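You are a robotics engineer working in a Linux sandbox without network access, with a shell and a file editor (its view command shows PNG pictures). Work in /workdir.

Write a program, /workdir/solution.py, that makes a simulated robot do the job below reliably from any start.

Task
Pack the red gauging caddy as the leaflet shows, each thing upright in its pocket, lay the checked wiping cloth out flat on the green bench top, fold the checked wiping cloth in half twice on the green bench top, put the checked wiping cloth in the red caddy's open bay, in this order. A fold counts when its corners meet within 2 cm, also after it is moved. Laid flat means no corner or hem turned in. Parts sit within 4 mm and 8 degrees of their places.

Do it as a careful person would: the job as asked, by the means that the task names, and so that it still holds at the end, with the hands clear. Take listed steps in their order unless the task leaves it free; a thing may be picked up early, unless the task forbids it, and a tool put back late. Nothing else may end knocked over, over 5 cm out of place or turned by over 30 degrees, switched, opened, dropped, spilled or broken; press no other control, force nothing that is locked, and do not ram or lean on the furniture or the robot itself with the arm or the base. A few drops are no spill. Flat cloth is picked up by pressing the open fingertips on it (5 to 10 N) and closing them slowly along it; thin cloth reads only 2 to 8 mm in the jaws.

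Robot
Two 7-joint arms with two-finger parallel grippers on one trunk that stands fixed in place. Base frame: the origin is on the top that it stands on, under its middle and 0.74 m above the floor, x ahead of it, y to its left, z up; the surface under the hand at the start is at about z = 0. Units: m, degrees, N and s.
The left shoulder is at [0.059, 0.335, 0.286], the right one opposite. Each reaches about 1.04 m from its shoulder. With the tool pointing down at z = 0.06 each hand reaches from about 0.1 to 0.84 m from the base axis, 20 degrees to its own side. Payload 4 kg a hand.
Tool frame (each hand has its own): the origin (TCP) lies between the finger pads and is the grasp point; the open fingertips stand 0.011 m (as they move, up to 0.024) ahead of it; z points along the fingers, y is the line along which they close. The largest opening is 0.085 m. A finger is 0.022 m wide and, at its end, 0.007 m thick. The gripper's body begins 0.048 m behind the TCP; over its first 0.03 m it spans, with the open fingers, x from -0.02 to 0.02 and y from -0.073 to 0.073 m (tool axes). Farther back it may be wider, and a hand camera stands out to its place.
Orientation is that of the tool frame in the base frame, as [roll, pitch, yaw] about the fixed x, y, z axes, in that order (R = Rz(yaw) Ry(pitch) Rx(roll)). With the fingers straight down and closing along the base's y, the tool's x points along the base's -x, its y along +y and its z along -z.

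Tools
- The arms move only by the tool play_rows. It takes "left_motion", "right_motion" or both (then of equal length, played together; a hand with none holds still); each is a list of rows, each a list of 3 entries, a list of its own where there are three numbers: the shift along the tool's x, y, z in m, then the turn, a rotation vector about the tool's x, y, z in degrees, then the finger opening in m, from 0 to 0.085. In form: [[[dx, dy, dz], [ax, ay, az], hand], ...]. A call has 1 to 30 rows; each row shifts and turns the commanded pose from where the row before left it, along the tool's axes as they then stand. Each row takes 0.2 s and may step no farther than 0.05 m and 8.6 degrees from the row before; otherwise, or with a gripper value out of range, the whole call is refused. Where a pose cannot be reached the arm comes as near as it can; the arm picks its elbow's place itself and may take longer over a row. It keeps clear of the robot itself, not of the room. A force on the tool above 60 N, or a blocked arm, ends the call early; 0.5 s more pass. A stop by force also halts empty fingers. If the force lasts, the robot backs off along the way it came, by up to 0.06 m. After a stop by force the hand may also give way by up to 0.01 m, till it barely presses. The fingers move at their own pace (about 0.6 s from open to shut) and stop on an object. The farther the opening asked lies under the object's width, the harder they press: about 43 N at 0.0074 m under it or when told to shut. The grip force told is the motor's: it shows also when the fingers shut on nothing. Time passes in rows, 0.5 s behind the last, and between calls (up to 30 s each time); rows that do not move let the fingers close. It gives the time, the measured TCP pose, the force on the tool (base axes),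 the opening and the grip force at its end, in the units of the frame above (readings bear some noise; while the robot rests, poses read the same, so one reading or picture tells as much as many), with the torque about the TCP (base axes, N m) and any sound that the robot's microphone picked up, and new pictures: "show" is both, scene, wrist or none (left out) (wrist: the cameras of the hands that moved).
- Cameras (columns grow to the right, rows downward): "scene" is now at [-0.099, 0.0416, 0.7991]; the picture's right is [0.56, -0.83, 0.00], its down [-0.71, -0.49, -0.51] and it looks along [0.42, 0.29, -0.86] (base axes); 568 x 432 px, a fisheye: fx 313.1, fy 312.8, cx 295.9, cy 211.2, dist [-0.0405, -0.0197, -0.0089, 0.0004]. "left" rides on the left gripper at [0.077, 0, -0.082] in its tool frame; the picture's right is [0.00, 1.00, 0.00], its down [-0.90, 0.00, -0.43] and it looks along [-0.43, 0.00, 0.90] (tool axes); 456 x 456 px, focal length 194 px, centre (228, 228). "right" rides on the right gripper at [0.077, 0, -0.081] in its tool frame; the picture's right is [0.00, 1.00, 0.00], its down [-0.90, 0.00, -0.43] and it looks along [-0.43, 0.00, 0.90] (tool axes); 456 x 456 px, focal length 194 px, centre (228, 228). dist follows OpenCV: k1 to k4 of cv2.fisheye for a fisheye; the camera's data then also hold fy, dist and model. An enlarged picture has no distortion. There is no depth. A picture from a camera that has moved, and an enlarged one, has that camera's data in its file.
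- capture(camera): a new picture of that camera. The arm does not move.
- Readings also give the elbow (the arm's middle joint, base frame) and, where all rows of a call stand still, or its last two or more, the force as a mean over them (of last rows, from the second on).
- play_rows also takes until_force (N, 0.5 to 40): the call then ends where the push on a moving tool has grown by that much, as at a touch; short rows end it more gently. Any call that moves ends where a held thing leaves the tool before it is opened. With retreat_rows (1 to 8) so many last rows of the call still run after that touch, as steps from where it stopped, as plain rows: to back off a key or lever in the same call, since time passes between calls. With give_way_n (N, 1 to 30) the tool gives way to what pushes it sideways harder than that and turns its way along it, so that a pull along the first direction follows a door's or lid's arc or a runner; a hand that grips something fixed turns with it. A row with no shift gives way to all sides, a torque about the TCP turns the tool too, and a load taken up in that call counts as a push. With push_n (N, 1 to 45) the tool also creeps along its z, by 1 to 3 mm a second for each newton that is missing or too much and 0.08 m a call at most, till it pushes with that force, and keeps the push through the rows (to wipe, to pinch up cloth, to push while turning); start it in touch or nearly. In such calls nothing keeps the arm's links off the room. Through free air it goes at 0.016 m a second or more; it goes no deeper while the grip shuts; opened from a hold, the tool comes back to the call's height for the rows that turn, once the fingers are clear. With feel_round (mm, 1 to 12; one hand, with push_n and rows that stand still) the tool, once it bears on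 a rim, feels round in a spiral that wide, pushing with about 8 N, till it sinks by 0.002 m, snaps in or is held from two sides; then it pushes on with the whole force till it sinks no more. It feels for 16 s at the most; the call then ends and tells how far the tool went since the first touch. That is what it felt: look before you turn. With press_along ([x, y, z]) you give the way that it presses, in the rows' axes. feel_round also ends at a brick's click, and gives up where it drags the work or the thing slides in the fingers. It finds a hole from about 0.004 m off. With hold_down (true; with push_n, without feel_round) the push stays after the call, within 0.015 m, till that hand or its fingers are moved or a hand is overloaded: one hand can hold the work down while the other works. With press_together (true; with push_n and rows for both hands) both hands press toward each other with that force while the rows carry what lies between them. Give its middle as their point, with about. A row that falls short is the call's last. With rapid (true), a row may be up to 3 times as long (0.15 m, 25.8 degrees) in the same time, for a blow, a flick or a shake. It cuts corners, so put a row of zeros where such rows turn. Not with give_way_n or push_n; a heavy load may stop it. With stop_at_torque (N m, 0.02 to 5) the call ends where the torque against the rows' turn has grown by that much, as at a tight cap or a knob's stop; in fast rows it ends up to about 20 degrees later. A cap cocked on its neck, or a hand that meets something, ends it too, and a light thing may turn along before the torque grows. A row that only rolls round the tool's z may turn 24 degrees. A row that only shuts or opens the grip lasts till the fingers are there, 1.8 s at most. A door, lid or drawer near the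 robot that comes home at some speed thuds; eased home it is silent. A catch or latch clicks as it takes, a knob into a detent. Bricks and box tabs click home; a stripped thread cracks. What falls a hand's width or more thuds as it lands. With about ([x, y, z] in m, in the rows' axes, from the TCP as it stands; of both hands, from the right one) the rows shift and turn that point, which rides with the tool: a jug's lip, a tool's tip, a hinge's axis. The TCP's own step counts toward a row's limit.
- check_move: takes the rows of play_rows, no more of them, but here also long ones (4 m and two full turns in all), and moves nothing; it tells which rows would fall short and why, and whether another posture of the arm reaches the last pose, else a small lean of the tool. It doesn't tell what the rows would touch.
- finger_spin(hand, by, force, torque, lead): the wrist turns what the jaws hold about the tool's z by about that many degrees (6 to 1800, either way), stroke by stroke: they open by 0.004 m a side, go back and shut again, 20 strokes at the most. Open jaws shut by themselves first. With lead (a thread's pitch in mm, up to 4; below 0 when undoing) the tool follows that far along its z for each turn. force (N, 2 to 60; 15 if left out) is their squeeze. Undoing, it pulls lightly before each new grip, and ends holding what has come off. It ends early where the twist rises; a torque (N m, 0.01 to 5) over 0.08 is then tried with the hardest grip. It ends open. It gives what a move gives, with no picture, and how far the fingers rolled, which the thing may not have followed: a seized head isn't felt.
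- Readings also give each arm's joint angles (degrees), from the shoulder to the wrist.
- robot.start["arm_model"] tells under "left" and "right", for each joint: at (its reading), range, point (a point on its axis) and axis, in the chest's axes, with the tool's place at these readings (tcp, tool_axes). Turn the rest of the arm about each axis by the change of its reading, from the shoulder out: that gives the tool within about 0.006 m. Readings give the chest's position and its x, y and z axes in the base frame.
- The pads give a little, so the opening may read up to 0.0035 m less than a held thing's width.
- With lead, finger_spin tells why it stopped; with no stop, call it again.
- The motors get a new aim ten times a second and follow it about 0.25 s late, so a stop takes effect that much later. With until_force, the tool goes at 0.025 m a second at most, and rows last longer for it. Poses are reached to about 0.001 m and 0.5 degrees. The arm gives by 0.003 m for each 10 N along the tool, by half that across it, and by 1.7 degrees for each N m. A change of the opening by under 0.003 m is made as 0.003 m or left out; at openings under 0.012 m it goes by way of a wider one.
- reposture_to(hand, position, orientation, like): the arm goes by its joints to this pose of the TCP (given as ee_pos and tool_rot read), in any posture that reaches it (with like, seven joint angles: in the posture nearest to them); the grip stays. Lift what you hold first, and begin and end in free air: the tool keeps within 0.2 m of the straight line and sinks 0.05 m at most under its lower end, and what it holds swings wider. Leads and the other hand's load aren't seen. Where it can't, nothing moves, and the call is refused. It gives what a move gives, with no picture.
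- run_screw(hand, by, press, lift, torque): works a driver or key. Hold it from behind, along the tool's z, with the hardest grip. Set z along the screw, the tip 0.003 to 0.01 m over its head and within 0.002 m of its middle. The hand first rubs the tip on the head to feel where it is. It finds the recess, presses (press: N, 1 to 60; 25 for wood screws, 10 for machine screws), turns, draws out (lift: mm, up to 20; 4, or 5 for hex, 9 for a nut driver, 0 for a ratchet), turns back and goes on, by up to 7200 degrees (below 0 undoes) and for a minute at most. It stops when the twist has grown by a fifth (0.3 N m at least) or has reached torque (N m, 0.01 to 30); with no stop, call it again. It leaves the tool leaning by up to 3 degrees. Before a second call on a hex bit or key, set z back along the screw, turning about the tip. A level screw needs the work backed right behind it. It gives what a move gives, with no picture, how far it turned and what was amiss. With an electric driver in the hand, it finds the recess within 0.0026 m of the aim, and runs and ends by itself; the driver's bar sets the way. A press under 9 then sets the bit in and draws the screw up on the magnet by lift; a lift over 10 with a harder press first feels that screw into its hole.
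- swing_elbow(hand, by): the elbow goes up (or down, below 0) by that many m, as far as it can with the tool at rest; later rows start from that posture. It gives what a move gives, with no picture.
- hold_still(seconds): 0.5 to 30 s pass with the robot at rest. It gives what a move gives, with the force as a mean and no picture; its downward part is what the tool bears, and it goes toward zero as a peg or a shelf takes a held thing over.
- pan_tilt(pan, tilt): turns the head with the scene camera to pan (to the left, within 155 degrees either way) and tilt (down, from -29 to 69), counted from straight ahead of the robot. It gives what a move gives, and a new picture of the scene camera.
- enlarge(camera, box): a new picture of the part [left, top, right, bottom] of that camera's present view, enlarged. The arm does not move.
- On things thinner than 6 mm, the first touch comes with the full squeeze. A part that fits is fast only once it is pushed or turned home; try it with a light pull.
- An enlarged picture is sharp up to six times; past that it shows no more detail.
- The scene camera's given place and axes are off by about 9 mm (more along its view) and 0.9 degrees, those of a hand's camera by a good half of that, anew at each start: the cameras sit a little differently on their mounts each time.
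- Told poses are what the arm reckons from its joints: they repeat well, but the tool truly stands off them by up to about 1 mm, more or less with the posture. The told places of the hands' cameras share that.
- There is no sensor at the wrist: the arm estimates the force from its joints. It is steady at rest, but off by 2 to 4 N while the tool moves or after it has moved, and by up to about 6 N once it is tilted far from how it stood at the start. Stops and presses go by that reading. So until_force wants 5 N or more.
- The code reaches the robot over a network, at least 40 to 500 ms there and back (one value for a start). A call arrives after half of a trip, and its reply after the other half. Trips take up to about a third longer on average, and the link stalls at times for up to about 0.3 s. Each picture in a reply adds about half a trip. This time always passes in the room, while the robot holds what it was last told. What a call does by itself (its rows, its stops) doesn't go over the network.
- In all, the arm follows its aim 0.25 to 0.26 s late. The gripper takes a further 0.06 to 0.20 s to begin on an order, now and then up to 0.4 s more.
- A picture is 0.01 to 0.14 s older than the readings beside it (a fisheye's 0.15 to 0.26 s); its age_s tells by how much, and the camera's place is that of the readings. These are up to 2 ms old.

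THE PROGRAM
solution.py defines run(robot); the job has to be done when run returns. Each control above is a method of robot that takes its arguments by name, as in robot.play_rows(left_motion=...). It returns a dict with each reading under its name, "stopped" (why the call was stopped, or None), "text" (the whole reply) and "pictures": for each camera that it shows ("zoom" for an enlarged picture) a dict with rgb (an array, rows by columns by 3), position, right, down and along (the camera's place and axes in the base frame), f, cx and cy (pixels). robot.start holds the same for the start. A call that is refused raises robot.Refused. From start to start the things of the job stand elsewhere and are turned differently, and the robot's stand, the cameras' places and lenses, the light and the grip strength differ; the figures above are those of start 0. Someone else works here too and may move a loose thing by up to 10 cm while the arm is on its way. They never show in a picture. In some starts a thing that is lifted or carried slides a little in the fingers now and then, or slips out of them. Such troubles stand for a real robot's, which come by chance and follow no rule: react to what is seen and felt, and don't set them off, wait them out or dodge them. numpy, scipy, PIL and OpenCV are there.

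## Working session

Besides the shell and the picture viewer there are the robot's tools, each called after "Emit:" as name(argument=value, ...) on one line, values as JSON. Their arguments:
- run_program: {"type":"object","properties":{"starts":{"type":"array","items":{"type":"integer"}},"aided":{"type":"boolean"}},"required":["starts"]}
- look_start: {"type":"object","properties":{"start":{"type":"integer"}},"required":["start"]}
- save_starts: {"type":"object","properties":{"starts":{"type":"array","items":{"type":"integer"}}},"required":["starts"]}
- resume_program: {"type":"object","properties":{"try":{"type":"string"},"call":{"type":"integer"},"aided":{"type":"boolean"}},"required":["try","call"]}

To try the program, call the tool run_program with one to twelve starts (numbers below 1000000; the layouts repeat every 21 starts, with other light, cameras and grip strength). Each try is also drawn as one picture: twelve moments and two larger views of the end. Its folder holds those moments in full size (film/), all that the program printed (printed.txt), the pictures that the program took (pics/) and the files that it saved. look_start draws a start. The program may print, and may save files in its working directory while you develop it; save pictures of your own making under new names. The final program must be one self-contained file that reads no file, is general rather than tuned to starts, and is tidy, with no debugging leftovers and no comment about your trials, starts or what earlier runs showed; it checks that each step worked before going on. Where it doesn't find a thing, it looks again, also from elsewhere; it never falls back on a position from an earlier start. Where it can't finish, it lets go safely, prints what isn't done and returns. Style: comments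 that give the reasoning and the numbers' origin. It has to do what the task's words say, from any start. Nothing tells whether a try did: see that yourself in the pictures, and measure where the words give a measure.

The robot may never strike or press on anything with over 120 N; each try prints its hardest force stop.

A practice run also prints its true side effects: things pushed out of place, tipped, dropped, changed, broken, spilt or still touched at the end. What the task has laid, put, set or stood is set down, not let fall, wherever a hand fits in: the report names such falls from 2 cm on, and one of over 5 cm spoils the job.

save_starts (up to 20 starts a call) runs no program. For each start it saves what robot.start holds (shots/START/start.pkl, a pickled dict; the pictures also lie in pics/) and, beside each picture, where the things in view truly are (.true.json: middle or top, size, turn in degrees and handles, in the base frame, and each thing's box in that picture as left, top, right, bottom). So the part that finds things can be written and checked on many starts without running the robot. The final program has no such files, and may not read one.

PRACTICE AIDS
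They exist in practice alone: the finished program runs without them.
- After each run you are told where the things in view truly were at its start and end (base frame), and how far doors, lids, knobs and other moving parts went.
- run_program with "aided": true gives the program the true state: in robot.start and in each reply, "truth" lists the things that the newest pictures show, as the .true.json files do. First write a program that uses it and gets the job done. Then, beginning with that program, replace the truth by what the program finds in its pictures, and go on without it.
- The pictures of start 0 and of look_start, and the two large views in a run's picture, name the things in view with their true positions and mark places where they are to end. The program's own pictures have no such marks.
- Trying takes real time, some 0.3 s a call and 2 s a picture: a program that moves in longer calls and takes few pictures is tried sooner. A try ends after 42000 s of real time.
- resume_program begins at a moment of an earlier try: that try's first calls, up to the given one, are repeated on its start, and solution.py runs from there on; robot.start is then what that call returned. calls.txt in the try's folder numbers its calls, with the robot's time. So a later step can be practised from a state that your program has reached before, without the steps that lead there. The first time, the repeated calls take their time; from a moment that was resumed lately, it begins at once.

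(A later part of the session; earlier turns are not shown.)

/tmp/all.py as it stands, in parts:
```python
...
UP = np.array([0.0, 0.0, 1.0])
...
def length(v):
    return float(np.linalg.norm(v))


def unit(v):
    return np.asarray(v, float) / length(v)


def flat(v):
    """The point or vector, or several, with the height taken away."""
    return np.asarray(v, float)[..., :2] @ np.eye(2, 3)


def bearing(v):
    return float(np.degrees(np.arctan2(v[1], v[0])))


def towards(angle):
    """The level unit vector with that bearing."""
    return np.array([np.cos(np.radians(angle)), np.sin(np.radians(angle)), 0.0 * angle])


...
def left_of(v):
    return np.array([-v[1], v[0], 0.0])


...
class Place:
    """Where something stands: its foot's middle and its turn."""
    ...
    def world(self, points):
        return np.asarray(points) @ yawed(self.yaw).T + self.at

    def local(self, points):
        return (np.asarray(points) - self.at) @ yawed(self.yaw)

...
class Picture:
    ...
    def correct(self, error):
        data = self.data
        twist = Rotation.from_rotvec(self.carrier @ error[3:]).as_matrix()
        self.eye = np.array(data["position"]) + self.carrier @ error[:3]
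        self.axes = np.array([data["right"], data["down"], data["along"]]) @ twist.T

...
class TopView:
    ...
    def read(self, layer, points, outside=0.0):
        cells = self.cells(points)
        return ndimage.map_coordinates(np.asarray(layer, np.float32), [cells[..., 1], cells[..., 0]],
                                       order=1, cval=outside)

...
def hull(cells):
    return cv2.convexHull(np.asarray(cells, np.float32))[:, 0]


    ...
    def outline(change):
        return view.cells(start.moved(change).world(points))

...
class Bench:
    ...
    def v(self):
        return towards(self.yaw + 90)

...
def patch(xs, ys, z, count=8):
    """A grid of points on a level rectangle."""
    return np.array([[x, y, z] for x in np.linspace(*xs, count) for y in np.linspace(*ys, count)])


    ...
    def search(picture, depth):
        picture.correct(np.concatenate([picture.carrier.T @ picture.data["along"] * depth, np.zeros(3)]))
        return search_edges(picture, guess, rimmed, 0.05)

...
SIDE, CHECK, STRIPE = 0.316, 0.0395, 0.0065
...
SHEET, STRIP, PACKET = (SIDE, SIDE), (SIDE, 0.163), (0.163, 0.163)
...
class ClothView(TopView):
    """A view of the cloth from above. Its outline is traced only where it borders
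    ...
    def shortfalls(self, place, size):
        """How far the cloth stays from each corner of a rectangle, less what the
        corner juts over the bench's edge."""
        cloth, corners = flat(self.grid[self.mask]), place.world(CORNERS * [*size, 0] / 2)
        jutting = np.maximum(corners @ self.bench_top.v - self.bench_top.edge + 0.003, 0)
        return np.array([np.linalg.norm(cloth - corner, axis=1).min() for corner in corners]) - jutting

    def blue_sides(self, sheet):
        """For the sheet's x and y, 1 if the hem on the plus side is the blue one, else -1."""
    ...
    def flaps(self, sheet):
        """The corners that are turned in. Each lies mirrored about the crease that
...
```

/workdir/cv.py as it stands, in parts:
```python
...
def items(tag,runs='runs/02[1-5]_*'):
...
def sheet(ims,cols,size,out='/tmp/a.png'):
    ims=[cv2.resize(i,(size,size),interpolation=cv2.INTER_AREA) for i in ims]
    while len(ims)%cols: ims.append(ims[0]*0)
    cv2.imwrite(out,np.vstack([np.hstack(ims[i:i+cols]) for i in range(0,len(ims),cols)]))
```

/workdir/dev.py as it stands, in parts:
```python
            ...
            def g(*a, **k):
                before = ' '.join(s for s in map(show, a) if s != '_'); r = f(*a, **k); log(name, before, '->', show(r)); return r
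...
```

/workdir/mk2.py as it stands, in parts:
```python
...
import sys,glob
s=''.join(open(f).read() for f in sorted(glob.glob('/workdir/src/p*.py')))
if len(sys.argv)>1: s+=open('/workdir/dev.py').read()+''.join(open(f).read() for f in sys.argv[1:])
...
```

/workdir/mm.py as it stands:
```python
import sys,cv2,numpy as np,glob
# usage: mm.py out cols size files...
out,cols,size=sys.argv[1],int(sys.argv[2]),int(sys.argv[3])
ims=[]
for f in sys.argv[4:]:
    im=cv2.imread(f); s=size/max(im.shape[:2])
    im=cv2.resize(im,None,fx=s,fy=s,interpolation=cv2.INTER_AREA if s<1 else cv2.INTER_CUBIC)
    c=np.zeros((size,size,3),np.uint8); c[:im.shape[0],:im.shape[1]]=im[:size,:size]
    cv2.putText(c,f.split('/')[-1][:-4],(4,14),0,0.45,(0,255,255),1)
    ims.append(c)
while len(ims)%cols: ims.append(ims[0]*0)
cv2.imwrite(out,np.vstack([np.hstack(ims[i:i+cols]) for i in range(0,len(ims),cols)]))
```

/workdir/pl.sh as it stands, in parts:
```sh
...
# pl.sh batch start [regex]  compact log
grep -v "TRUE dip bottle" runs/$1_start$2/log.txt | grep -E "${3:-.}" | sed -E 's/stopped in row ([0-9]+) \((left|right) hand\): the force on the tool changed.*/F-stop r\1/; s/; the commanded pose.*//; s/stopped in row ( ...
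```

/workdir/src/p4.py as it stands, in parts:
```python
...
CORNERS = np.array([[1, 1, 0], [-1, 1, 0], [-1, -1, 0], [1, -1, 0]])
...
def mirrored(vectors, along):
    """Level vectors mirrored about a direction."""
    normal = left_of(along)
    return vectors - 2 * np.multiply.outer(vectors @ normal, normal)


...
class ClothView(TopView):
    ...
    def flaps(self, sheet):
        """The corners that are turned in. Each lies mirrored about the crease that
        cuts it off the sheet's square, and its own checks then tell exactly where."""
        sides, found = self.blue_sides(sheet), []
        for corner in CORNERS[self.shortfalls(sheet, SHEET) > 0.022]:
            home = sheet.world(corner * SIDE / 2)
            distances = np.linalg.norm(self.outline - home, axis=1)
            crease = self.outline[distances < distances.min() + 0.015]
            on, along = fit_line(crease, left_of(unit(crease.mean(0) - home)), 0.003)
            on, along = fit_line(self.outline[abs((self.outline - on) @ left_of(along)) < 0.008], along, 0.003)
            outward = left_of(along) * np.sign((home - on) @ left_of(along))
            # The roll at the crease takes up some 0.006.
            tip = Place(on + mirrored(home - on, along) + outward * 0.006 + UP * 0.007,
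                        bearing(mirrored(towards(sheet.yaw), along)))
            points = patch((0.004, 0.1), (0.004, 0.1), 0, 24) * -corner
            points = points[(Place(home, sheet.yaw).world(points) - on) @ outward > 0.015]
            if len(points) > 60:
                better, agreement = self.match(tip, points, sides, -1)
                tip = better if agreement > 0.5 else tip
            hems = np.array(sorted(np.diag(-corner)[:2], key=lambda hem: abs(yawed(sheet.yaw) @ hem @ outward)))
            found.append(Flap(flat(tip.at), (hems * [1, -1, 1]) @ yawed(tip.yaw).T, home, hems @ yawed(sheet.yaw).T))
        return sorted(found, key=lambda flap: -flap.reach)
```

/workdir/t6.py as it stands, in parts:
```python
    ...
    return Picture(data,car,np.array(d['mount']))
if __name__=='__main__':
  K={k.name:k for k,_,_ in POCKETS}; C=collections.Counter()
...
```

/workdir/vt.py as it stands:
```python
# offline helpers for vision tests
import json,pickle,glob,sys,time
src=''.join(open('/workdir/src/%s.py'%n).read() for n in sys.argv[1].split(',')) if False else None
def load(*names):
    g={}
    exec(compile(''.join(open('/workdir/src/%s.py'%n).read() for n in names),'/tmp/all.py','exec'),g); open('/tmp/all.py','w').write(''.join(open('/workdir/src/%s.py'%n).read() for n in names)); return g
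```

```bash
cd /workdir; cat > /tmp/s3.py <<'E'
import sys; sys.path.insert(0,'/workdir')
from cv import *
import cv as M
def cal(dirn):
    # crude calibration: scale from the checks' period in the flat picture, shift from corners
    for name,pic,room,C,t in items('flat',dirn):
        err=np.zeros(6)
        for it in range(3):
            pic.correct(err); v=ClothView(pic,flat(t['centre']),room); m=flat(C.mean(0))
            O=np.array([v.outline[(v.outline@unit(flat(C[k])-m)).argmax()]-unit(flat(C[k])-m)*.001 for k in (1,2)]); T=flat(C[[1,2]])
            T=np.array([pic.eye+(c-pic.eye)*(pic.eye[2]-.003)/(pic.eye[2]-c[2]) for c in C[[1,2]]])
            s=length(O[1]-O[0])/length(flat(T[1]-T[0])); err[2]+=(pic.eye[2]-.003)*(1/s-1); err[:2]+=(flat(T).mean(0)-(flat(pic.eye)+(O.mean(0)-flat(pic.eye))/s))[:2]
        return err
if __name__=='__main__':
  import pickle; E={}
  for d in sorted(glob.glob('runs/02[3-5]_*')): E[d[5:].replace('start','')]=cal(d)
  pickle.dump(E,open('/tmp/cal.pkl','wb')); print([None if e is None else (e[:3]*1000).round().tolist() for e in E.values()])
E
python /tmp/s3.py; cat > /tmp/s2.py <<'E'
import sys,pickle; sys.path.insert(0,'/workdir')
from cv import *
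tag=sys.argv[1]; ims=[]; E=pickle.load(open('/tmp/cal.pkl','rb'))
_m=ClothView.match; AG=[]
def match(s,g,*a): r=_m(s,g,*a); AG.append('%.2f d%s y%.0f'%(r[1],(g.local(r[0].at)[:2]*1000).round(),r[0].yaw-g.yaw)); return r
ClothView.match=match
for name,pic,room,C,t in items(tag,sys.argv[2]):
    if E.get(name) is None: continue
    pic.correct(E[name])
    t0=time.time(); v=ClothView(pic,flat(t['centre']),room); sh=v.sheet(); AG.clear(); F=v.flaps(sh)
    print(name,'yaw %.0f %.0f'%(sh.yaw-45,sh.yaw-bearing(C[3]-C[1])-45),(sh.local(flat(C[1]+C[3])/2)[:2]*1000).round(),'short',(v.shortfalls(sh,SHEET)*1000).round(),v.blue_sides(sh),'%.2f'%(v.area/SIDE**2),['%.0f %s'%(f.reach*1000,((sh.local(f.tip)-sh.local(min(flat(C),key=lambda c:length(c-f.tip))))[:2]*1000).round()) for f in F],AG)
E
python /tmp/s2.py slid 'runs/02[45]_*' | cut -c1-200
```

```text
[[4.0, 2.0, 3.0], [2.0, -1.0, 2.0], [1.0, 4.0, 6.0], [6.0, -4.0, 7.0], [0.0, -5.0, 5.0], [-2.0, 2.0, 5.0], [-3.0, 7.0, 4.0], [2.0, -0.0, 5.0], [7.0, -4.0, 3.0], [0.0, -9.0, -6.0], [3.0, -3.0, 1.0], [1.0, -9.0, 1.0], [6.0, -3.0, 13.0], [0.0, -7.0, -5.0], [1.0, 6.0, 1.0], [5.0, -5.0, 10.0], [0.0, -7.0, -7.0], [5.0, 6.0, 1.0], [6.0, -0.0, 5.0], [3.0, 3.0, -5.0], [-1.0, -0.0, 13.0], [8.0, -4.0, 10.0], [4.0, 0.0, 12.0], [-1.0, 4.0, 4.0], [6.0, -3.0, 1.0], [-2.0, 5.0, 8.0], [9.0, 3.0, 13.0], [-7.0, 2.0, -0.0], [-0.0, 6.0, -3.0], [-6.0, -2.0, 13.0], [-6.0, 5.0, 5.0], [4.0, 2.0, 3.0], [0.0, -5.0, 6.0], [-1.0, -1.0, 11.0], [3.0, -4.0, -1.0], [7.0, 5.0, 6.0]]
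024_33 yaw 22 2 [ 2. -1.] short [ 60.   4. 109.   6.] [1. 1.] 0.71 ['217 [-1. -1.]', '173 [-3. -1.]'] ['0.73 d[-2. 15.] y2', '0.79 d[-4. -1.] y1']
024_34 yaw 23 2 [-0. -2.] short [ 61.   7. 106.  21.] [1. 1.] 0.70 ['213 [ 0. -0.]', '174 [-2.  1.]'] ['0.71 d[-1. 17.] y4', '0.78 d[-9. -8.] y4']
024_35 yaw 23 3 [ 2. -2.] short [ 60.   8. 106.   9.] [1. 1.] 0.69 ['213 [-0. -0.]', '171 [-3.  1.]'] ['0.71 d[-1. 19.] y3', '0.78 d[-10. -13.] y6']
024_36 yaw 22 2 [-0. -0.] short [ 68.   7. 105.  10.] [1. 1.] 0.69 ['214 [-1. -2.]', '169 [-2.  1.]'] ['0.72 d[-1. 13.] y2', '0.78 d[-11. -17.] y6']
024_37 yaw 21 2 [1. 0.] short [ 65.   7. 107.  18.] [1. 1.] 0.70 ['215 [-1. -3.]', '173 [-3. -3.]'] ['0.71 d[-1. 16.] y4', '0.77 d[-10. -11.] y5']
024_38 yaw 23 2 [-0. -1.] short [ 62.   7. 104.   8.] [1. 1.] 0.70 ['212 [-0. -1.]', '169 [-3.  2.]'] ['0.72 d[-1. 15.] y3', '0.78 d[-13. -17.] y6']
024_39 yaw 23 2 [-0. -1.] short [ 63.   7. 104.  11.] [1. 1.] 0.70 ['213 [-1. -2.]', '169 [-3.  1.]'] ['0.72 d[-1. 15.] y3', '0.78 d[-12. -18.] y7']
024_40 yaw 22 2 [-0. -1.] short [ 63.   8. 103.  14.] [1. 1.] 0.69 ['212 [-1. -1.]', '169 [-3.  2.]'] ['0.72 d[-0. 16.] y4', '0.79 d[-13. -17.] y6']
024_41 yaw 25 2 [-0. -1.] short [ 62.   7. 104.  13.] [1. 1.] 0.69 ['214 [-2. -2.]', '167 [-4.  2.]'] ['0.72 d[-0. 14.] y3', '0.78 d[-13. -22.] y7']
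024_42 yaw 23 2 [ 1. -1.] short [ 63.   8. 106.  11.] [1. 1.] 0.69 ['213 [-1. -0.]', '172 [-4. -0.]'] ['0.71 d[-0. 17.] y4', '0.78 d[ -9. -13.] y5']
024_43 yaw 25 3 [-3. -2.] short [ 60.   7. 100.  17.] [1. 1.] 0.70 ['210 [0. 1.]', '170 [-2.  2.]'] ['0.59 d[ 0. 18.] y5', '0.65 d[-11. -24.] y9']
024_44 yaw 22 1 [ 1. -2.] short [ 66.   4. 108.  10.] [1. 1.] 0.71 ['217 [ 1. -0.]', '169 [-2.  1.]'] ['0.72 d[-0. 12.] y3', '0.79 d[ -8. -15.] y6']
025_45 yaw 21 2 [ 1. -2.] short [ 63.   5. 107.  10.] [1. 1.] 0.70 ['215 [-0. -1.]', '171 [-2. -1.]'] ['0.70 d[-3. 13.] y4', '0.78 d[ -9. -16.] y7']
025_46 yaw 23 2 [-2. -0.] short [ 65.   7. 102.  12.] [1. 1.] 0.70 ['213 [-1. -1.]', '167 [-2.  2.]'] ['0.72 d[-1. 13.] y3', '0.78 d[-15. -24.] y9']
025_47 yaw 22 1 [ 0. -1.] short [ 62.   5. 105.   5.] [1. 1.] 0.71 ['213 [ 1. -1.]', '170 [-1. -1.]'] ['0.72 d[-0. 16.] y4', '0.79 d[-8. -9.] y3']
025_48 yaw 22 2 [ 2. -3.] short [ 60.   7. 106.  14.] [1. 1.] 0.69 ['214 [-0.  1.]', '174 [-3.  0.]'] ['0.70 d[-3. 17.] y3', '0.78 d[-9. -7.] y3']
025_49 yaw 25 2 [ 0. -3.] short [ 61.   8. 107.  14.] [1. 1.] 0.69 ['215 [-1.  0.]', '169 [-3.  3.]'] ['0.71 d[-2. 14.] y2', '0.78 d[ -9. -16.] y6']
025_50 yaw 22 3 [-1. -2.] short [ 67.   8. 102.  15.] [1. 1.] 0.69 ['211 [-1.  0.]', '168 [-4.  4.]'] ['0.68 d[-1. 15.] y2', '0.77 d[-13. -16.] y5']
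025_51 yaw 25 3 [-3. -3.] short [ 60.   8. 103.  17.] [1. 1.] 0.70 ['212 [1. 1.]', '168 [-3.  5.]'] ['0.72 d[-1. 14.] y3', '0.79 d[-14. -22.] y8']
025_52 yaw 22 2 [ 2. -2.] short [ 63.   6. 106.   7.] [1. 1.] 0.70 ['213 [-1. -0.]', '173 [-3. -1.]'] ['0.71 d[-1. 17.] y3', '0.80 d[-8. -5.] y2']
025_53 yaw 24 2 [-1. -1.] short [ 61.   6. 104.  18.] [1. 1.] 0.71 ['212 [-1. -1.]', '168 [-2.  3.]'] ['0.74 d[ 0. 12.] y3', '0.78 d[-13. -18.] y7']
025_54 yaw 23 2 [ 2. -1.] short [ 59.   8. 106.  10.] [1. 1.] 0.70 ['213 [-1. -1.]', '174 [-4.  1.]'] ['0.70 d[-1. 19.] y5', '0.78 d[-9. -5.] y3']
025_55 yaw 23 2 [ 2. -0.] short [ 62.   6. 105.  14.] [1. 1.] 0.70 ['213 [-2. -2.]', '174 [-3. -2.]'] ['0.71 d[-1. 16.] y3', '0.79 d[-10.  -8.] y4']
025_56 yaw 21 2 [ 0. -2.] short [ 65.   5. 106.   5.] [1. 1.] 0.71 ['213 [-0.  0.]', '173 [-2.  0.]'] ['0.70 d[-3. 16.] y3', '0.78 d[-8. -6.] y3']
```

```bash
cd /workdir; python - <<'E'
s=open('src/p4.py').read()
a=s.index('        sides, found = self.blue_sides'); b=s.index('            # The roll at the crease')
s=s[:a]+'''        sides, found = self.blue_sides(sheet), []
        ends = flat(cv2.approxPolyDP(hull(self.outline[:, :2] * 1000), 6, True)[:, 0]) / 1000
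        edges = np.linspace(ends, np.roll(ends, 1, 0), 12)[1:-1]
        for corner in CORNERS[self.shortfalls(sheet, SHEET) > 0.022]:
            home = sheet.world(corner * SIDE / 2)
            crease = edges[:, np.linalg.norm(edges - home, axis=2).min(0).argmin()]
            on, along = crease[0], unit(crease[-1] - crease[0])
            outward = left_of(along) * np.sign((home - on) @ left_of(along))
'''+s[b:]
open('src/p4.py','w').write(s)
E
python /tmp/s2.py slid 'runs/02[45]_*' | cut -c1-200 | sed 's/yaw.*\] 0\.//'; python /tmp/s2.py flap2 'runs/025_*' | cut -c1-200;  python /tmp/s2.py stroked 'runs/025_*' | cut -c1-200
```

```text
024_33 71 ['217 [-1. -1.]', '173 [-3. -0.]'] ['0.73 d[ 5. 13.] y4', '0.79 d[-8. -3.] y3']
024_34 70 ['214 [ 0. -0.]', '174 [-2.  1.]'] ['0.72 d[ 6. 15.] y5', '0.79 d[-14.  -6.] y4']
024_35 69 ['214 [ 0. -0.]', '171 [-3.  1.]'] ['0.72 d[ 4. 15.] y3', '0.78 d[-13.  -6.] y3']
024_36 69 ['214 [-1. -1.]', '170 [-2.  0.]'] ['0.73 d[ 5. 12.] y4', '0.79 d[-15.  -8.] y2']
024_37 70 ['215 [-1. -3.]', '174 [-3. -3.]'] ['0.72 d[ 6. 13.] y5', '0.78 d[-14.  -7.] y4']
024_38 70 ['212 [-0. -1.]', '170 [-3.  1.]'] ['0.73 d[ 6. 15.] y6', '0.78 d[-17.  -8.] y3']
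024_39 70 ['213 [-1. -2.]', '169 [-3.  1.]'] ['0.72 d[ 5. 14.] y4', '0.78 d[-16.  -3.] y0']
024_40 69 ['211 [-2. -1.]', '169 [-3.  1.]'] ['0.73 d[ 6. 15.] y5', '0.79 d[-18.  -5.] y0']
024_41 69 ['214 [-2. -2.]', '168 [-4.  2.]'] ['0.73 d[ 5. 13.] y5', '0.79 d[-17.  -6.] y-0']
024_42 69 ['213 [-0. -0.]', '171 [-4.  1.]'] ['0.72 d[ 5. 16.] y5', '0.79 d[-14.  -8.] y3']
024_43 70 ['209 [0. 1.]', '171 [-2.  1.]'] ['0.61 d[ 9. 15.] y7', '0.64 d[-22. -12.] y5']
024_44 71 ['217 [ 1. -0.]', '169 [-2.  0.]'] ['0.72 d[ 3. 12.] y5', '0.78 d[-13.  -4.] y2']
025_45 70 ['215 [-0. -1.]', '171 [-2. -1.]'] ['0.70 d[ 3. 13.] y6', '0.78 d[-13.  -3.] y1']
025_46 70 ['212 [-1. -2.]', '167 [-2.  1.]'] ['0.72 d[ 4. 14.] y5', '0.79 d[-19. -10.] y2']
025_47 71 ['214 [ 1. -1.]', '171 [-1. -1.]'] ['0.72 d[ 5. 13.] y5', '0.79 d[-15.  -3.] y1']
025_48 69 ['214 [-0.  1.]', '174 [-3.  0.]'] ['0.70 d[ 4. 16.] y5', '0.78 d[-14.  -7.] y4']
025_49 69 ['215 [-0.  0.]', '171 [-4.  1.]'] ['0.72 d[ 5. 14.] y5', '0.78 d[-13.  -7.] y3']
025_50 69 ['211 [-1. -0.]', '170 [-4.  2.]'] ['0.69 d[ 6. 16.] y6', '0.77 d[-18. -12.] y3']
025_51 70 ['212 [1. 1.]', '170 [-3.  3.]'] ['0.72 d[ 6. 14.] y5', '0.79 d[-19.  -4.] y-0']
025_52 70 ['213 [-1. -0.]', '173 [-3. -1.]'] ['0.72 d[ 5. 15.] y5', '0.80 d[-13.  -4.] y3']
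025_53 71 ['212 [-1. -2.]', '169 [-2.  1.]'] ['0.74 d[ 7. 11.] y5', '0.78 d[-17.  -7.] y2']
025_54 70 ['213 [-1. -0.]', '174 [-4. -0.]'] ['0.71 d[ 6. 16.] y6', '0.79 d[-12.  -7.] y4']
025_55 70 ['213 [-2. -2.]', '175 [-3. -2.]'] ['0.72 d[ 5. 13.] y5', '0.79 d[-14.  -7.] y4']
025_56 71 ['213 [-0. -0.]', '173 [-3.  0.]'] ['0.71 d[ 4. 15.] y5', '0.78 d[-13.  -4.] y3']
025_45 yaw 10 -2 [1. 5.] short [94.  1.  5. 15.] [1. 1.] 0.90 ['171 [-2.  0.]'] ['0.71 d[-6. -2.] y-1']
025_46 yaw 12 -1 [4. 7.] short [88.  6.  0. 17.] [1. 1.] 0.90 ['165 [-2. -1.]'] ['0.74 d[ 1. -1.] y4']
025_47 yaw 13 -2 [-0.  6.] short [92.  0.  0. 10.] [1. 1.] 0.91 ['169 [-0.  1.]'] ['0.73 d[-4. -2.] y0']
025_48 yaw 5 -1 [5. 6.] short [91.  3.  2. 16.] [1. 1.] 0.90 ['167 [-6.  2.]'] ['0.72 d[-6. -3.] y-0']
025_49 yaw 12 -2 [2. 7.] short [89.  3.  2. 23.] [1. 1.] 0.88 ['165 [-4.  4.]', '38 [-37.  -0.]'] ['0.72 d[-6. -7.] y-1']
025_50 yaw 9 -2 [2. 8.] short [91.  1.  1. 19.] [1. 1.] 0.90 ['167 [-4.  3.]'] ['0.72 d[-8. -7.] y-1']
025_51 yaw 11 -1 [2. 6.] short [89.  1.  1. 22.] [1. 1.] 0.90 ['166 [-3.  5.]'] ['0.73 d[-4. -7.] y-1']
025_52 yaw 10 -1 [2. 6.] short [91.  1.  2. 15.] [1. 1.] 0.90 ['168 [-3.  0.]'] ['0.73 d[-4. -3.] y2']
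025_53 yaw 8 -1 [2. 7.] short [89.  2.  2. 19.] [1. 1.] 0.91 ['166 [-1.  3.]'] ['0.74 d[-2. -5.] y1']
025_54 yaw 10 -2 [3. 9.] short [90.  3.  3. 18.] [1. 1.] 0.89 ['167 [-4.  1.]'] ['0.72 d[-6. -7.] y-0']
025_55 yaw 11 -2 [2. 8.] short [91.  2.  0. 18.] [1. 1.] 0.90 ['169 [-3. -2.]'] ['0.73 d[-3. -5.] y3']
025_56 yaw 7 -1 [-0.  6.] short [92.  0.  0. 11.] [1. 1.] 0.91 ['168 [-2.  3.]'] ['0.72 d[-6. -4.] y-1']
025_45 yaw 12 0 [4. 4.] short [ 3.  7.  8. 12.] [1. 1.] 0.98 [] []
025_46 yaw 13 -0 [5. 4.] short [0. 8. 0. 9.] [1. 1.] 0.99 [] []
025_47 yaw 15 -0 [2. 5.] short [1. 4. 0. 6.] [1. 1.] 0.99 [] []
025_48 yaw 6 -0 [5. 4.] short [ 6.  5.  0. 11.] [1. 1.] 0.97 [] []
025_49 yaw 12 -1 [3. 5.] short [ 7.  4.  2. 17.] [1. 1.] 0.96 [] []
025_50 yaw 12 1 [6. 3.] short [ 1. 10.  1. 11.] [1. 1.] 0.98 [] []
025_51 yaw 13 1 [5. 1.] short [ 1.  9.  0. 17.] [1. 1.] 0.97 [] []
025_52 yaw 12 0 [5. 3.] short [2. 8. 0. 7.] [1. 1.] 0.98 [] []
025_53 yaw 10 -0 [3. 2.] short [ 0.  5.  0. 14.] [1. 1.] 1.00 [] []
025_54 yaw 12 0 [5. 3.] short [ 1.  9.  0. 10.] [1. 1.] 0.97 [] []
025_55 yaw 14 -0 [7. 5.] short [ 1.  9.  1. 11.] [1. 1.] 0.98 [] []
025_56 yaw 8 0 [3. 3.] short [3. 7. 0. 3.] [1. 1.] 0.99 [] []
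```

```bash
cd /workdir; python - <<'E'
s=open('src/p4.py').read()
s=s.replace('''            # The roll at the crease takes up some 0.006.
            tip = Place(on + mirrored(home - on, along) + outward * 0.006 + UP * 0.007,
                        bearing(mirrored(towards(sheet.yaw), along)))
''','''            tip = Place(on + mirrored(home - on, along) + UP * 0.006, bearing(mirrored(towards(sheet.yaw), along)))
''')
open('src/p4.py','w').write(s)
E
grep -h "^VAR" runs/023_start21/log.txt runs/024_*/log.txt | sort | uniq -c; grep -n "mountain1(b," e16.py
cat > /tmp/s4.py <<'E'
import sys,pickle,re; sys.path.insert(0,'/workdir')
from cv import *
E=pickle.load(open('/tmp/cal.pkl','rb')); L=.316
def square(C):
    P=flat(C); Q=np.array([towards(45+90*k)*L/2**.5 for k in range(4)]); p=P-P.mean(0); th=np.degrees(np.arctan2(np.cross(Q,p)[:,2].sum(),(Q*p).sum())); return P.mean(0),th
for name,pic,room,C,t in items('flat','runs/02[3-5]_*'):
    pic.correct(E[name]); v=ClothView(pic,flat(t['centre']),room); sh=v.sheet(); sides=v.blue_sides(sh)
    log=open('runs/'+name.replace('_','_start')+'/log.txt').read()
    m,th=square(C); e=towards(th); d=left_of(e)
    if name<'025':
        shift=.0035 if name<'024' else .008; pl,pr=m-d*shift+e*(L/2-.014),m-d*shift-e*(L/2-.016); w=38
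    else:
        w,shift=map(float,re.search(r'VAR w (\S+) shift (\S+)',log).groups()); w*=1000
        far=flat(C[0]+C[3])/2; near=flat(C[1]+C[2])/2; near=near-d*np.clip(length(flat(C[0]-C[3]))-length(flat(C[1]-C[2])),0,.006)/2
        e=unit(far-near); d=left_of(e); pl,pr=far-e*.014-d*shift,near+e*.016-d*shift
    out=[]
    for s,p in((1,pl),(-1,pr)):
        pts=patch((-.004*s,-.055*s),(-.04,.04),0,20); P,a=v.match(Place(sh.world([s*SIDE/2,0,.002]),sh.yaw),pts,sides); out.append('%5.1f %5.1f y%4.1f a%.2f'%(*(P.local(p)[:2]*1000),P.yaw-th,a))
    nips=re.findall(r'nip \w+ w \d+ touch \S+ -> (\S+)',log)[:2] or re.findall(r'nips (\S+ \S+)',log)
    print(name,'w%d'%w,' | '.join(out),nips,re.findall(r'^M1 (2-1.*)',log,re.M))
E
python /tmp/s4.py
```

```text
      1 VAR kind faces off 0 a 0.045 twist 15
      1 VAR kind faces off 0 a 0.045 twist 28
      1 VAR kind faces off 0 a 0.06 twist 15
      1 VAR kind faces off 0.018 a 0.045 twist 15
      1 VAR kind faces off 0.018 a 0.045 twist 28
      1 VAR kind faces off 0.018 a 0.06 twist 15
      1 VAR kind pinned off 0 a 0.045 twist 15
      1 VAR kind pinned off 0 a 0.045 twist 28
      1 VAR kind pinned off 0 a 0.06 twist 15
      1 VAR kind pinned off 0.018 a 0.045 twist 15
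      1 VAR kind pinned off 0.018 a 0.045 twist 28
      1 VAR kind pinned off 0.018 a 0.06 twist 15
      1 VAR over 0.028 path 2
1:def mountain1(b,w,shift):
49:    mountain1(b,0.038,0.008)
023_21 w38 -10.7  -3.3 y 0.3 a0.78 |  20.6  -4.6 y-1.6 a0.81 ['3.5', '1.9'] ['2-1:22,-3,9 3-0:13,-5,2 0.53 0.028']
023_22 w38 -11.1  -1.2 y-0.0 a0.78 |  20.9  -5.1 y-1.8 a0.82 ['3.2', '2.4'] ['2-1:5,-5,12 3-0:5,-3,3 0.52 0.017']
023_23 w38 -11.3  -1.9 y 0.5 a0.77 |  21.2  -4.7 y-1.0 a0.81 ['3.6', '2.3'] ['2-1:8,-2,10 3-0:1,2,3 0.52 0.017']
023_24 w38 -14.7  -2.9 y 1.2 a0.77 |  20.5  -3.5 y-0.6 a0.80 ['4.8', '2.3'] ['2-1:9,-5,11 3-0:12,1,3 0.53 0.018']
023_25 w38 -11.8  -4.1 y 0.3 a0.78 |  19.4  -4.5 y-1.8 a0.81 ['3.2', '2.5'] ['2-1:3,-5,11 3-0:6,-2,3 0.52 0.017']
023_26 w38 -14.4  -3.9 y 0.8 a0.76 |  19.7  -6.1 y-1.8 a0.80 ['3.6', '2.4'] ['2-1:5,-4,10 3-0:2,1,3 0.52 0.017']
023_27 w38 -12.9  -5.1 y 0.8 a0.78 |  20.0  -6.2 y-1.5 a0.82 ['3.6', '2.4'] ['2-1:9,-5,10 3-0:9,1,3 0.52 0.016']
023_28 w38 -12.1  -4.7 y 0.4 a0.77 |  20.8  -6.1 y-1.7 a0.79 ['3.5', '2.9'] ['2-1:7,-7,12 3-0:12,-3,3 0.53 0.017']
023_29 w38 -11.5  -1.0 y-0.3 a0.79 |  22.2  -5.2 y-2.4 a0.80 ['2.4', '2.4'] ['2-1:6,-3,11 3-0:11,-1,3 0.52 0.017']
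023_30 w38 -12.3  -1.2 y-0.1 a0.78 |  20.6  -4.6 y-1.9 a0.81 ['3.2', '2.3'] ['2-1:8,-4,12 3-0:7,-3,3 0.52 0.018']
023_31 w38 -12.3  -0.4 y 0.5 a0.78 |  22.2  -5.1 y-1.2 a0.80 ['2.8', '2.3'] ['2-1:12,1,16 3-0:9,4,3 0.52 0.017']
023_32 w38 -12.1  -3.8 y 0.1 a0.78 |  19.7  -4.4 y-1.4 a0.81 ['2.7', '2.5'] ['2-1:4,-6,11 3-0:7,-5,3 0.52 0.017']
024_33 w38 -14.8  -6.8 y 0.4 a0.78 |  20.1  -8.3 y-0.8 a0.82 ['2.9', '1.2'] []
024_34 w38 -12.5  -7.4 y 0.8 a0.77 |  21.9  -9.4 y-1.2 a0.81 ['2.8', '0.0'] []
024_35 w38 -11.8  -8.6 y 0.5 a0.77 |  19.9  -8.3 y-1.3 a0.80 ['2.4', '2.0'] ['2-1:36,-6,11 3-0:35,-3,3 0.46 0.019']
024_36 w38 -12.5  -5.6 y 0.2 a0.78 |  20.9 -10.0 y-2.4 a0.80 ['2.1', '2.3'] ['2-1:8,17,15 3-0:-2,17,2 0.5 0.018']
024_37 w38 -13.1  -4.9 y 0.2 a0.77 |  20.2  -8.9 y-1.7 a0.80 ['2.1', '0.0'] []
024_38 w38 -13.9  -7.4 y 0.2 a0.77 |  21.2  -9.9 y-2.0 a0.81 ['2.7', '0.0'] []
024_39 w38 -13.3  -5.7 y 0.3 a0.78 |  20.5  -9.0 y-1.6 a0.81 ['2.0', '2.4'] ['2-1:2,-20,9 3-0:5,-15,3 0.52 0.023']
024_40 w38 -13.3  -6.5 y 0.0 a0.78 |  19.8  -9.5 y-1.8 a0.81 ['2.8', '1.2'] []
024_41 w38 -12.2  -5.7 y 0.3 a0.78 |  19.6  -9.2 y-1.1 a0.81 ['2.3', '1.5'] ['2-1:41,21,7 3-0:-30,17,3 0.52 0.029']
024_42 w38 -11.6  -7.1 y 0.3 a0.77 |  19.5  -9.2 y-1.3 a0.81 ['3.2', '2.4'] ['2-1:-14,-3,10 3-0:-15,-1,4 0.46 0.033']
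024_43 w38 -15.7  -8.9 y 1.1 a0.68 |  20.7 -10.1 y-1.4 a0.73 ['2.0', '2.4'] ['2-1:5,-2,12 3-0:1,0,3 0.52 0.028']
024_44 w38 -14.2  -7.6 y 0.5 a0.78 |  21.0 -10.1 y-1.6 a0.81 ['2.3', '0.0'] []
025_45 w40 -15.6   1.7 y 0.9 a0.77 |  21.4   0.8 y-1.8 a0.80 ['2.4 2.4'] ['2-1:10,-3,12 3-0:9,1,2 0.53 0.017']
025_46 w40 -16.2  -1.2 y 0.0 a0.78 |  21.1  -4.5 y-3.0 a0.81 ['2.3 3.1'] ['2-1:22,-4,9 3-0:18,-5,2 0.53 0.03']
025_47 w45 -15.5   1.2 y 0.6 a0.78 |  22.6  -0.2 y-1.4 a0.82 ['6.1 2.4'] ['2-1:2,-68,9 3-0:259,153,2 0.57 0.056']
025_48 w40 -14.2  -3.5 y 1.3 a0.78 |  23.3  -3.0 y-0.8 a0.81 ['3.1 2.3'] ['2-1:6,-4,10 3-0:7,-3,3 0.52 0.017']
025_49 w45 -13.4   1.7 y-0.3 a0.78 |  22.3   0.4 y-1.7 a0.80 ['8.1 1.9'] ['2-1:28,-67,13 3-0:278,112,1 0.59 0.055']
025_50 w40 -13.7  -1.2 y 0.5 a0.73 |  21.8  -1.9 y-2.2 a0.79 ['3.8 2.9'] ['2-1:35,-19,6 3-0:8,-1,3 0.53 0.018']
025_51 w45 -14.9  -1.3 y 0.9 a0.78 |  22.6   0.9 y-1.0 a0.81 ['1.9 1.6'] ['2-1:39,-22,8 3-0:53,-19,1 0.57 0.029']
025_52 w45 -13.6   0.6 y 0.1 a0.79 |  23.3  -0.5 y-1.1 a0.83 ['2.9 2.4'] ['2-1:20,-3,9 3-0:7,-1,4 0.53 0.031']
025_53 w45 -15.7  -2.3 y 0.3 a0.78 |  23.0  -3.4 y-1.5 a0.81 ['2.9 2.6'] ['2-1:6,-4,12 3-0:12,-3,3 0.52 0.017']
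025_54 w40 -13.2   1.9 y 0.8 a0.77 |  24.1   1.8 y-1.3 a0.81 ['3.1 3.1'] ['2-1:11,-4,12 3-0:12,1,3 0.53 0.018']
025_55 w40 -14.0   3.1 y 0.0 a0.78 |  22.6  -0.7 y-1.5 a0.82 ['2.7 3.1'] ['2-1:9,-5,11 3-0:9,-1,3 0.53 0.017']
025_56 w45 -17.5  -3.5 y 0.8 a0.77 |  23.8  -3.7 y-1.6 a0.80 ['2.4 2.7'] ['2-1:16,-4,9 3-0:12,-1,3 0.53 0.017']
```

```bash
cd /workdir; for d in runs/023_start2[1-6] runs/025_start{45,46,48,50,52,54,55,56}; do echo $(basename $d) $(grep -h "^hang   abs" $d/log.txt | head -1 | cut -c12-) '|' $(grep -h "^M0" $d/log.txt) '|' $(grep -h "^M1" $d/log.txt); done; python mm.py /tmp/a.png 4 380 runs/023_start2[12]/top_*strip.png runs/025_start{46,50,52,56,54,55}/top_*strip.png
```

```text
023_start21 958,-4,17 945,-32,17 655,-92,8 656,-41,12 | M0 2-1:21,-4,10 3-0:13,-5,2 0.5 0.028 | M1 2-1:22,-3,9 3-0:13,-5,2 0.53 0.028
023_start22 959,-6,16 960,-42,20 660,-108,9 654,-71,4 | M0 2-1:5,-7,12 3-0:5,-3,3 0.51 0.024 | M1 2-1:5,-5,12 3-0:5,-3,3 0.52 0.017
023_start23 960,-15,16 964,-47,25 655,-88,8 655,-57,10 | M0 2-1:8,-2,10 3-0:0,3,3 0.5 0.026 | M1 2-1:8,-2,10 3-0:1,2,3 0.52 0.017
023_start24 960,-17,17 962,-40,20 664,-117,12 672,-99,11 | M0 2-1:9,-5,13 3-0:11,0,2 0.5 0.028 | M1 2-1:9,-5,11 3-0:12,1,3 0.53 0.018
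023_start25 961,-11,15 962,-34,16 653,-96,8 656,-78,6 | M0 2-1:2,-7,8 3-0:5,-2,3 0.51 0.025 | M1 2-1:3,-5,11 3-0:6,-2,3 0.52 0.017
023_start26 960,-8,17 963,-30,22 658,-91,8 653,-55,9 | M0 2-1:6,-4,10 3-0:1,2,3 0.5 0.026 | M1 2-1:5,-4,10 3-0:2,1,3 0.52 0.017
025_start45 958,-21,14 959,-34,13 653,-99,11 649,-64,10 | M0 2-1:10,-3,11 3-0:8,1,3 0.51 0.023 | M1 2-1:10,-3,12 3-0:9,1,2 0.53 0.017
025_start46 957,-14,16 954,-42,19 655,-103,15 648,-59,12 | M0 2-1:21,-5,8 3-0:18,-5,2 0.53 0.027 | M1 2-1:22,-4,9 3-0:18,-5,2 0.53 0.03
025_start48 953,-8,15 955,-31,18 650,-93,16 645,-59,11 | M0 2-1:7,-5,9 3-0:6,-2,3 0.51 0.026 | M1 2-1:6,-4,10 3-0:7,-3,3 0.52 0.017
025_start50 957,-8,14 955,-26,15 652,-92,13 645,-45,13 | M0 2-1:35,-23,6 3-0:8,-1,3 0.52 0.024 | M1 2-1:35,-19,6 3-0:8,-1,3 0.53 0.018
025_start52 953,-10,13 953,-25,15 654,-100,15 643,-45,14 | M0 2-1:19,-3,9 3-0:8,-1,3 0.51 0.025 | M1 2-1:20,-3,9 3-0:7,-1,4 0.53 0.031
025_start54 962,-10,22 965,-30,23 661,-104,15 653,-61,10 | M0 2-1:11,-6,11 3-0:12,1,2 0.51 0.023 | M1 2-1:11,-4,12 3-0:12,1,3 0.53 0.018
025_start55 954,-11,14 955,-26,13 655,-105,17 646,-59,11 | M0 2-1:9,-6,9 3-0:9,-1,3 0.51 0.024 | M1 2-1:9,-5,11 3-0:9,-1,3 0.53 0.017
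025_start56 953,-11,14 953,-25,12 654,-103,17 646,-64,10 | M0 2-1:17,-4,9 3-0:11,-1,3 0.51 0.026 | M1 2-1:16,-4,9 3-0:12,-1,3 0.53 0.017
```

View /tmp/a.png

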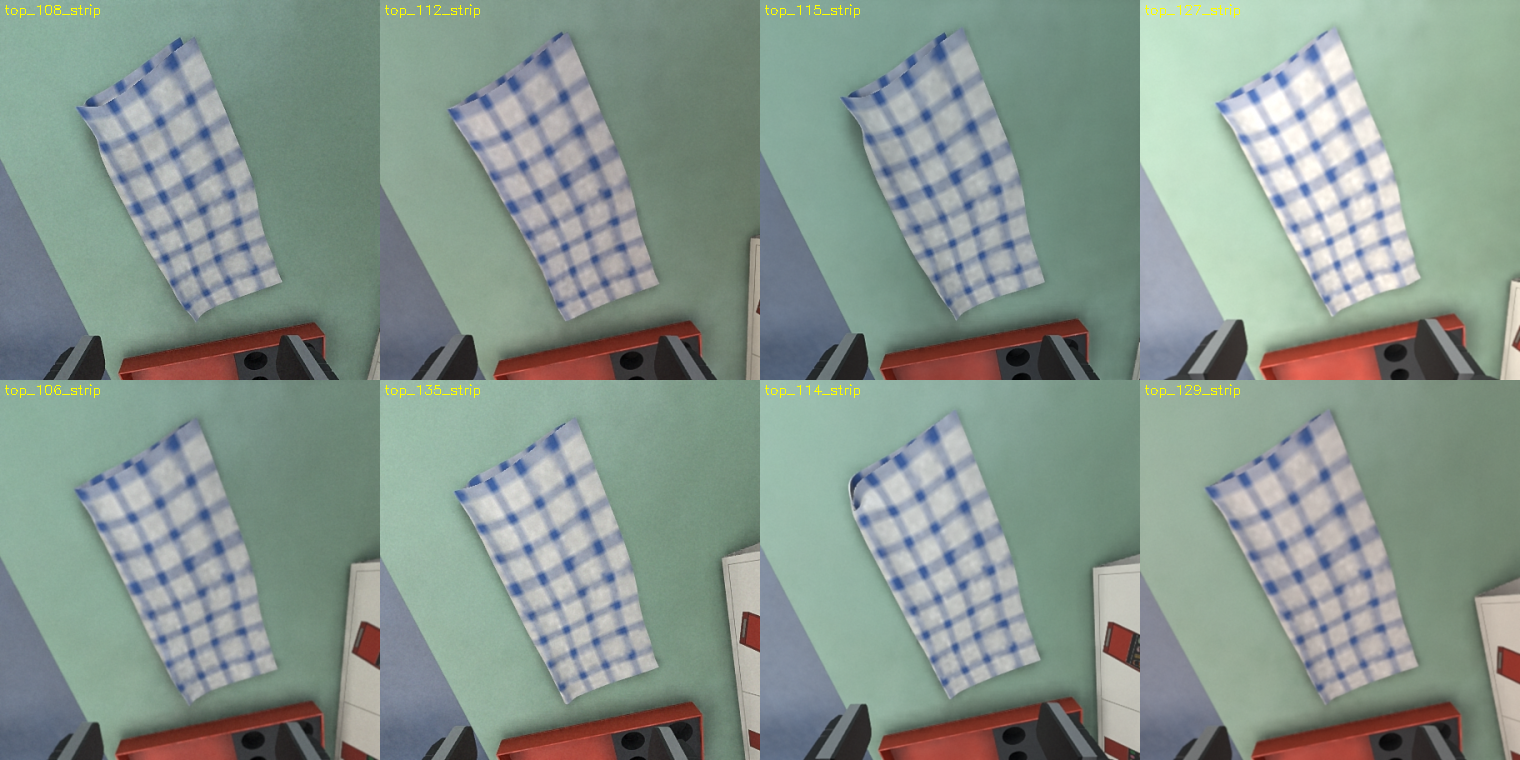

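```bash
cd /workdir; grep -H -E "STOP|SHORT|left the tool" runs/02[1-5]_*/log.txt | cut -c6-170 | head -20; for d in runs/025_start{45,46,48,50,52,53,54,55,56}; do echo $(head -1 $d/log.txt | cut -c5-) '|' $(grep -h -E "^(strip|held) +abs" $d/log.txt | awk '{print $5,$6}') '|' $(grep -h "^F2 .*max" $d/log.txt | awk '{print $3,$(NF-2),$NF}')  '|' $(grep -h "^BAY .*max" $d/log.txt | awk '{print $3,$(NF-2),$NF}') $(grep -h "^BAY .*abs" $d/log.txt | awk '{print $3}'); done; python mm.py /tmp/a.png 5 300 runs/025_start{45,46,48,50,52,53,54,55,56}/top_*bay.png
```

```text
021_start0/log.txt:left SHORT at [0.4597 0.9431 0.0623] err [ 0.0001 -0.0027 -0.0077] q [-56.4, 82.1, 25.4, 2.0, -25.1, 95.8, 34.2]
021_start0/log.txt:left SHORT at [0.4638 0.9427 0.0545] err [ 0.0005 -0.0047 -0.0155] q [-55.9, 82.8, 40.9, 1.5, -40.6, 95.6, 33.9]
021_start0/log.txt:left SHORT at [0.4696 0.9366 0.0907] err [-0.0002  0.2428 -0.1793] q [-55.2, 79.8, 45.0, 1.7, -44.6, 97.9, 33.4]
021_start0/log.txt:right SHORT at [0.3993 0.46   0.1553] err [ 0.0119 -0.0347  0.0502] q [58.1, 66.5, -42.4, 49.5, -102.8, -46.0, 120.6]
021_start0/log.txt:right SHORT at [0.3995 0.4599 0.1549] err [ 0.0051 -0.0432  0.1218] q [58.0, 66.5, -42.3, 49.6, -102.7, -45.9, 120.4]
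021_start11/log.txt:right SHORT2 -1,-1,-7 [70.6, 60.5, 30.3, 50.1, -36.7, 34.2, 14.3]
021_start12/log.txt:right SHORT2 -1,0,-8 [70.9, 60.7, 31.0, 50.2, -37.5, 34.3, 14.2]
021_start13/log.txt:right SHORT2 0,0,-7 [71.4, 60.9, 32.2, 49.7, -38.0, 34.9, 14.2]
021_start5/log.txt:right SHORT2 -1,-1,-7 [69.1, 59.7, 25.4, 50.4, -29.9, 32.6, 10.8]
021_start6/log.txt:right SHORT2 0,-2,-9 [69.8, 60.6, 28.5, 49.4, -33.6, 34.5, 11.8]
021_start8/log.txt:left SHORT at [0.4832 0.9316 0.027 ] err [-0.0012 -0.0014 -0.043 ] q [-55.3, 85.8, -26.5, 1.9, 26.2, 92.1, 61.0]
021_start8/log.txt:left SHORT at [0.4799 0.9315 0.0507] err [-0.0023 -0.0058 -0.0193] q [-55.4, 83.7, -21.1, 2.2, 21.1, 93.8, 58.7]
021_start8/log.txt:left SHORT at [0.4801 0.9328 0.0246] err [-0.0048 -0.01   -0.0454] q [-55.3, 85.4, -11.1, 2.4, 11.3, 92.0, 60.4]
021_start8/log.txt:left SHORT at [0.4768 0.9349 0.0292] err [-0.0042 -0.0082 -0.0408] q [-55.8, 84.7, -6.9, 3.0, 6.7, 92.0, 60.8]
021_start8/log.txt:left SHORT at [0.4763 0.9302 0.0906] err [ 0.0109  0.1901 -0.1794] q [-55.3, 80.2, 0.5, 2.0, -0.4, 97.0, 60.7]
021_start9/log.txt:right SHORT2 0,-2,-9 [70.8, 60.9, 31.6, 49.9, -38.6, 34.8, 14.9]
022_start0/log.txt:right SHORT2 -1,0,-7 [64.6, 58.8, 12.5, 50.0, -11.2, 30.6, 0.9]
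022_start5/log.txt:right SHORT2 -1,-1,-8 [64.1, 59.0, 12.1, 49.7, -11.8, 31.0, 1.0]
022_start6/log.txt:right SHORT2 -1,-1,-8 [64.2, 59.2, 12.1, 48.9, -11.2, 31.9, 0.3]
022_start8/log.txt:right SHORT2 -1,0,-6 [64.2, 58.8, 12.3, 49.7, -12.5, 31.0, 1.7]
w 0.04 shift -0.002 a 0.05 off 0.048 diag -0.035 | 828,-1,11 817,1,1 828,-1,11 817,1,1 | 12 0.27 32 | 17 0.20 42 528,49,14
w 0.04 shift 0.002 a 0.05 off 0.048 diag 0 | 829,-5,8 809,-1,1 829,-5,8 809,-1,1 | 22 0.28 29 | 22 0.19 46 532,49,14
w 0.04 shift 0.002 a 0.05 off 0.035 diag -0.035 | 829,-1,9 822,3,1 829,-1,9 822,3,1 | 12 0.26 43 | 12 0.25 43 534,49,15
w 0.04 shift 0.0 a 0.06 off 0.048 diag -0.035 | 845,-5,5 813,14,1 845,-5,5 813,14,1 | 37 0.28 36 | 27 0.21 42 526,49,18
w 0.045 shift 0.0 a 0.06 off 0.035 diag -0.035 | 834,0,8 815,1,1 834,0,8 815,1,1 | 20 0.27 26 | 18 0.20 42 531,49,14
w 0.045 shift 0.002 a 0.06 off 0.035 diag 0 | 827,-1,12 820,3,1 827,-1,12 820,3,1 | 14 0.26 28 | 17 0.23 38 529,49,19
w 0.04 shift -0.002 a 0.05 off 0.035 diag 0 | 831,1,12 820,4,1 831,1,12 820,4,1 | 16 0.28 23 | 20 0.26 41 530,49,19
w 0.04 shift 0.0 a 0.06 off 0.035 diag 0 | 830,1,11 821,5,1 830,1,10 820,6,1 | 12 0.27 30 | 15 0.21 46 530,49,18
w 0.045 shift 0.002 a 0.06 off 0.048 diag -0.035 | 835,1,9 819,3,1 835,1,9 819,3,1 | 17 0.28 31 | 16 0.20 44 530,49,16
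```

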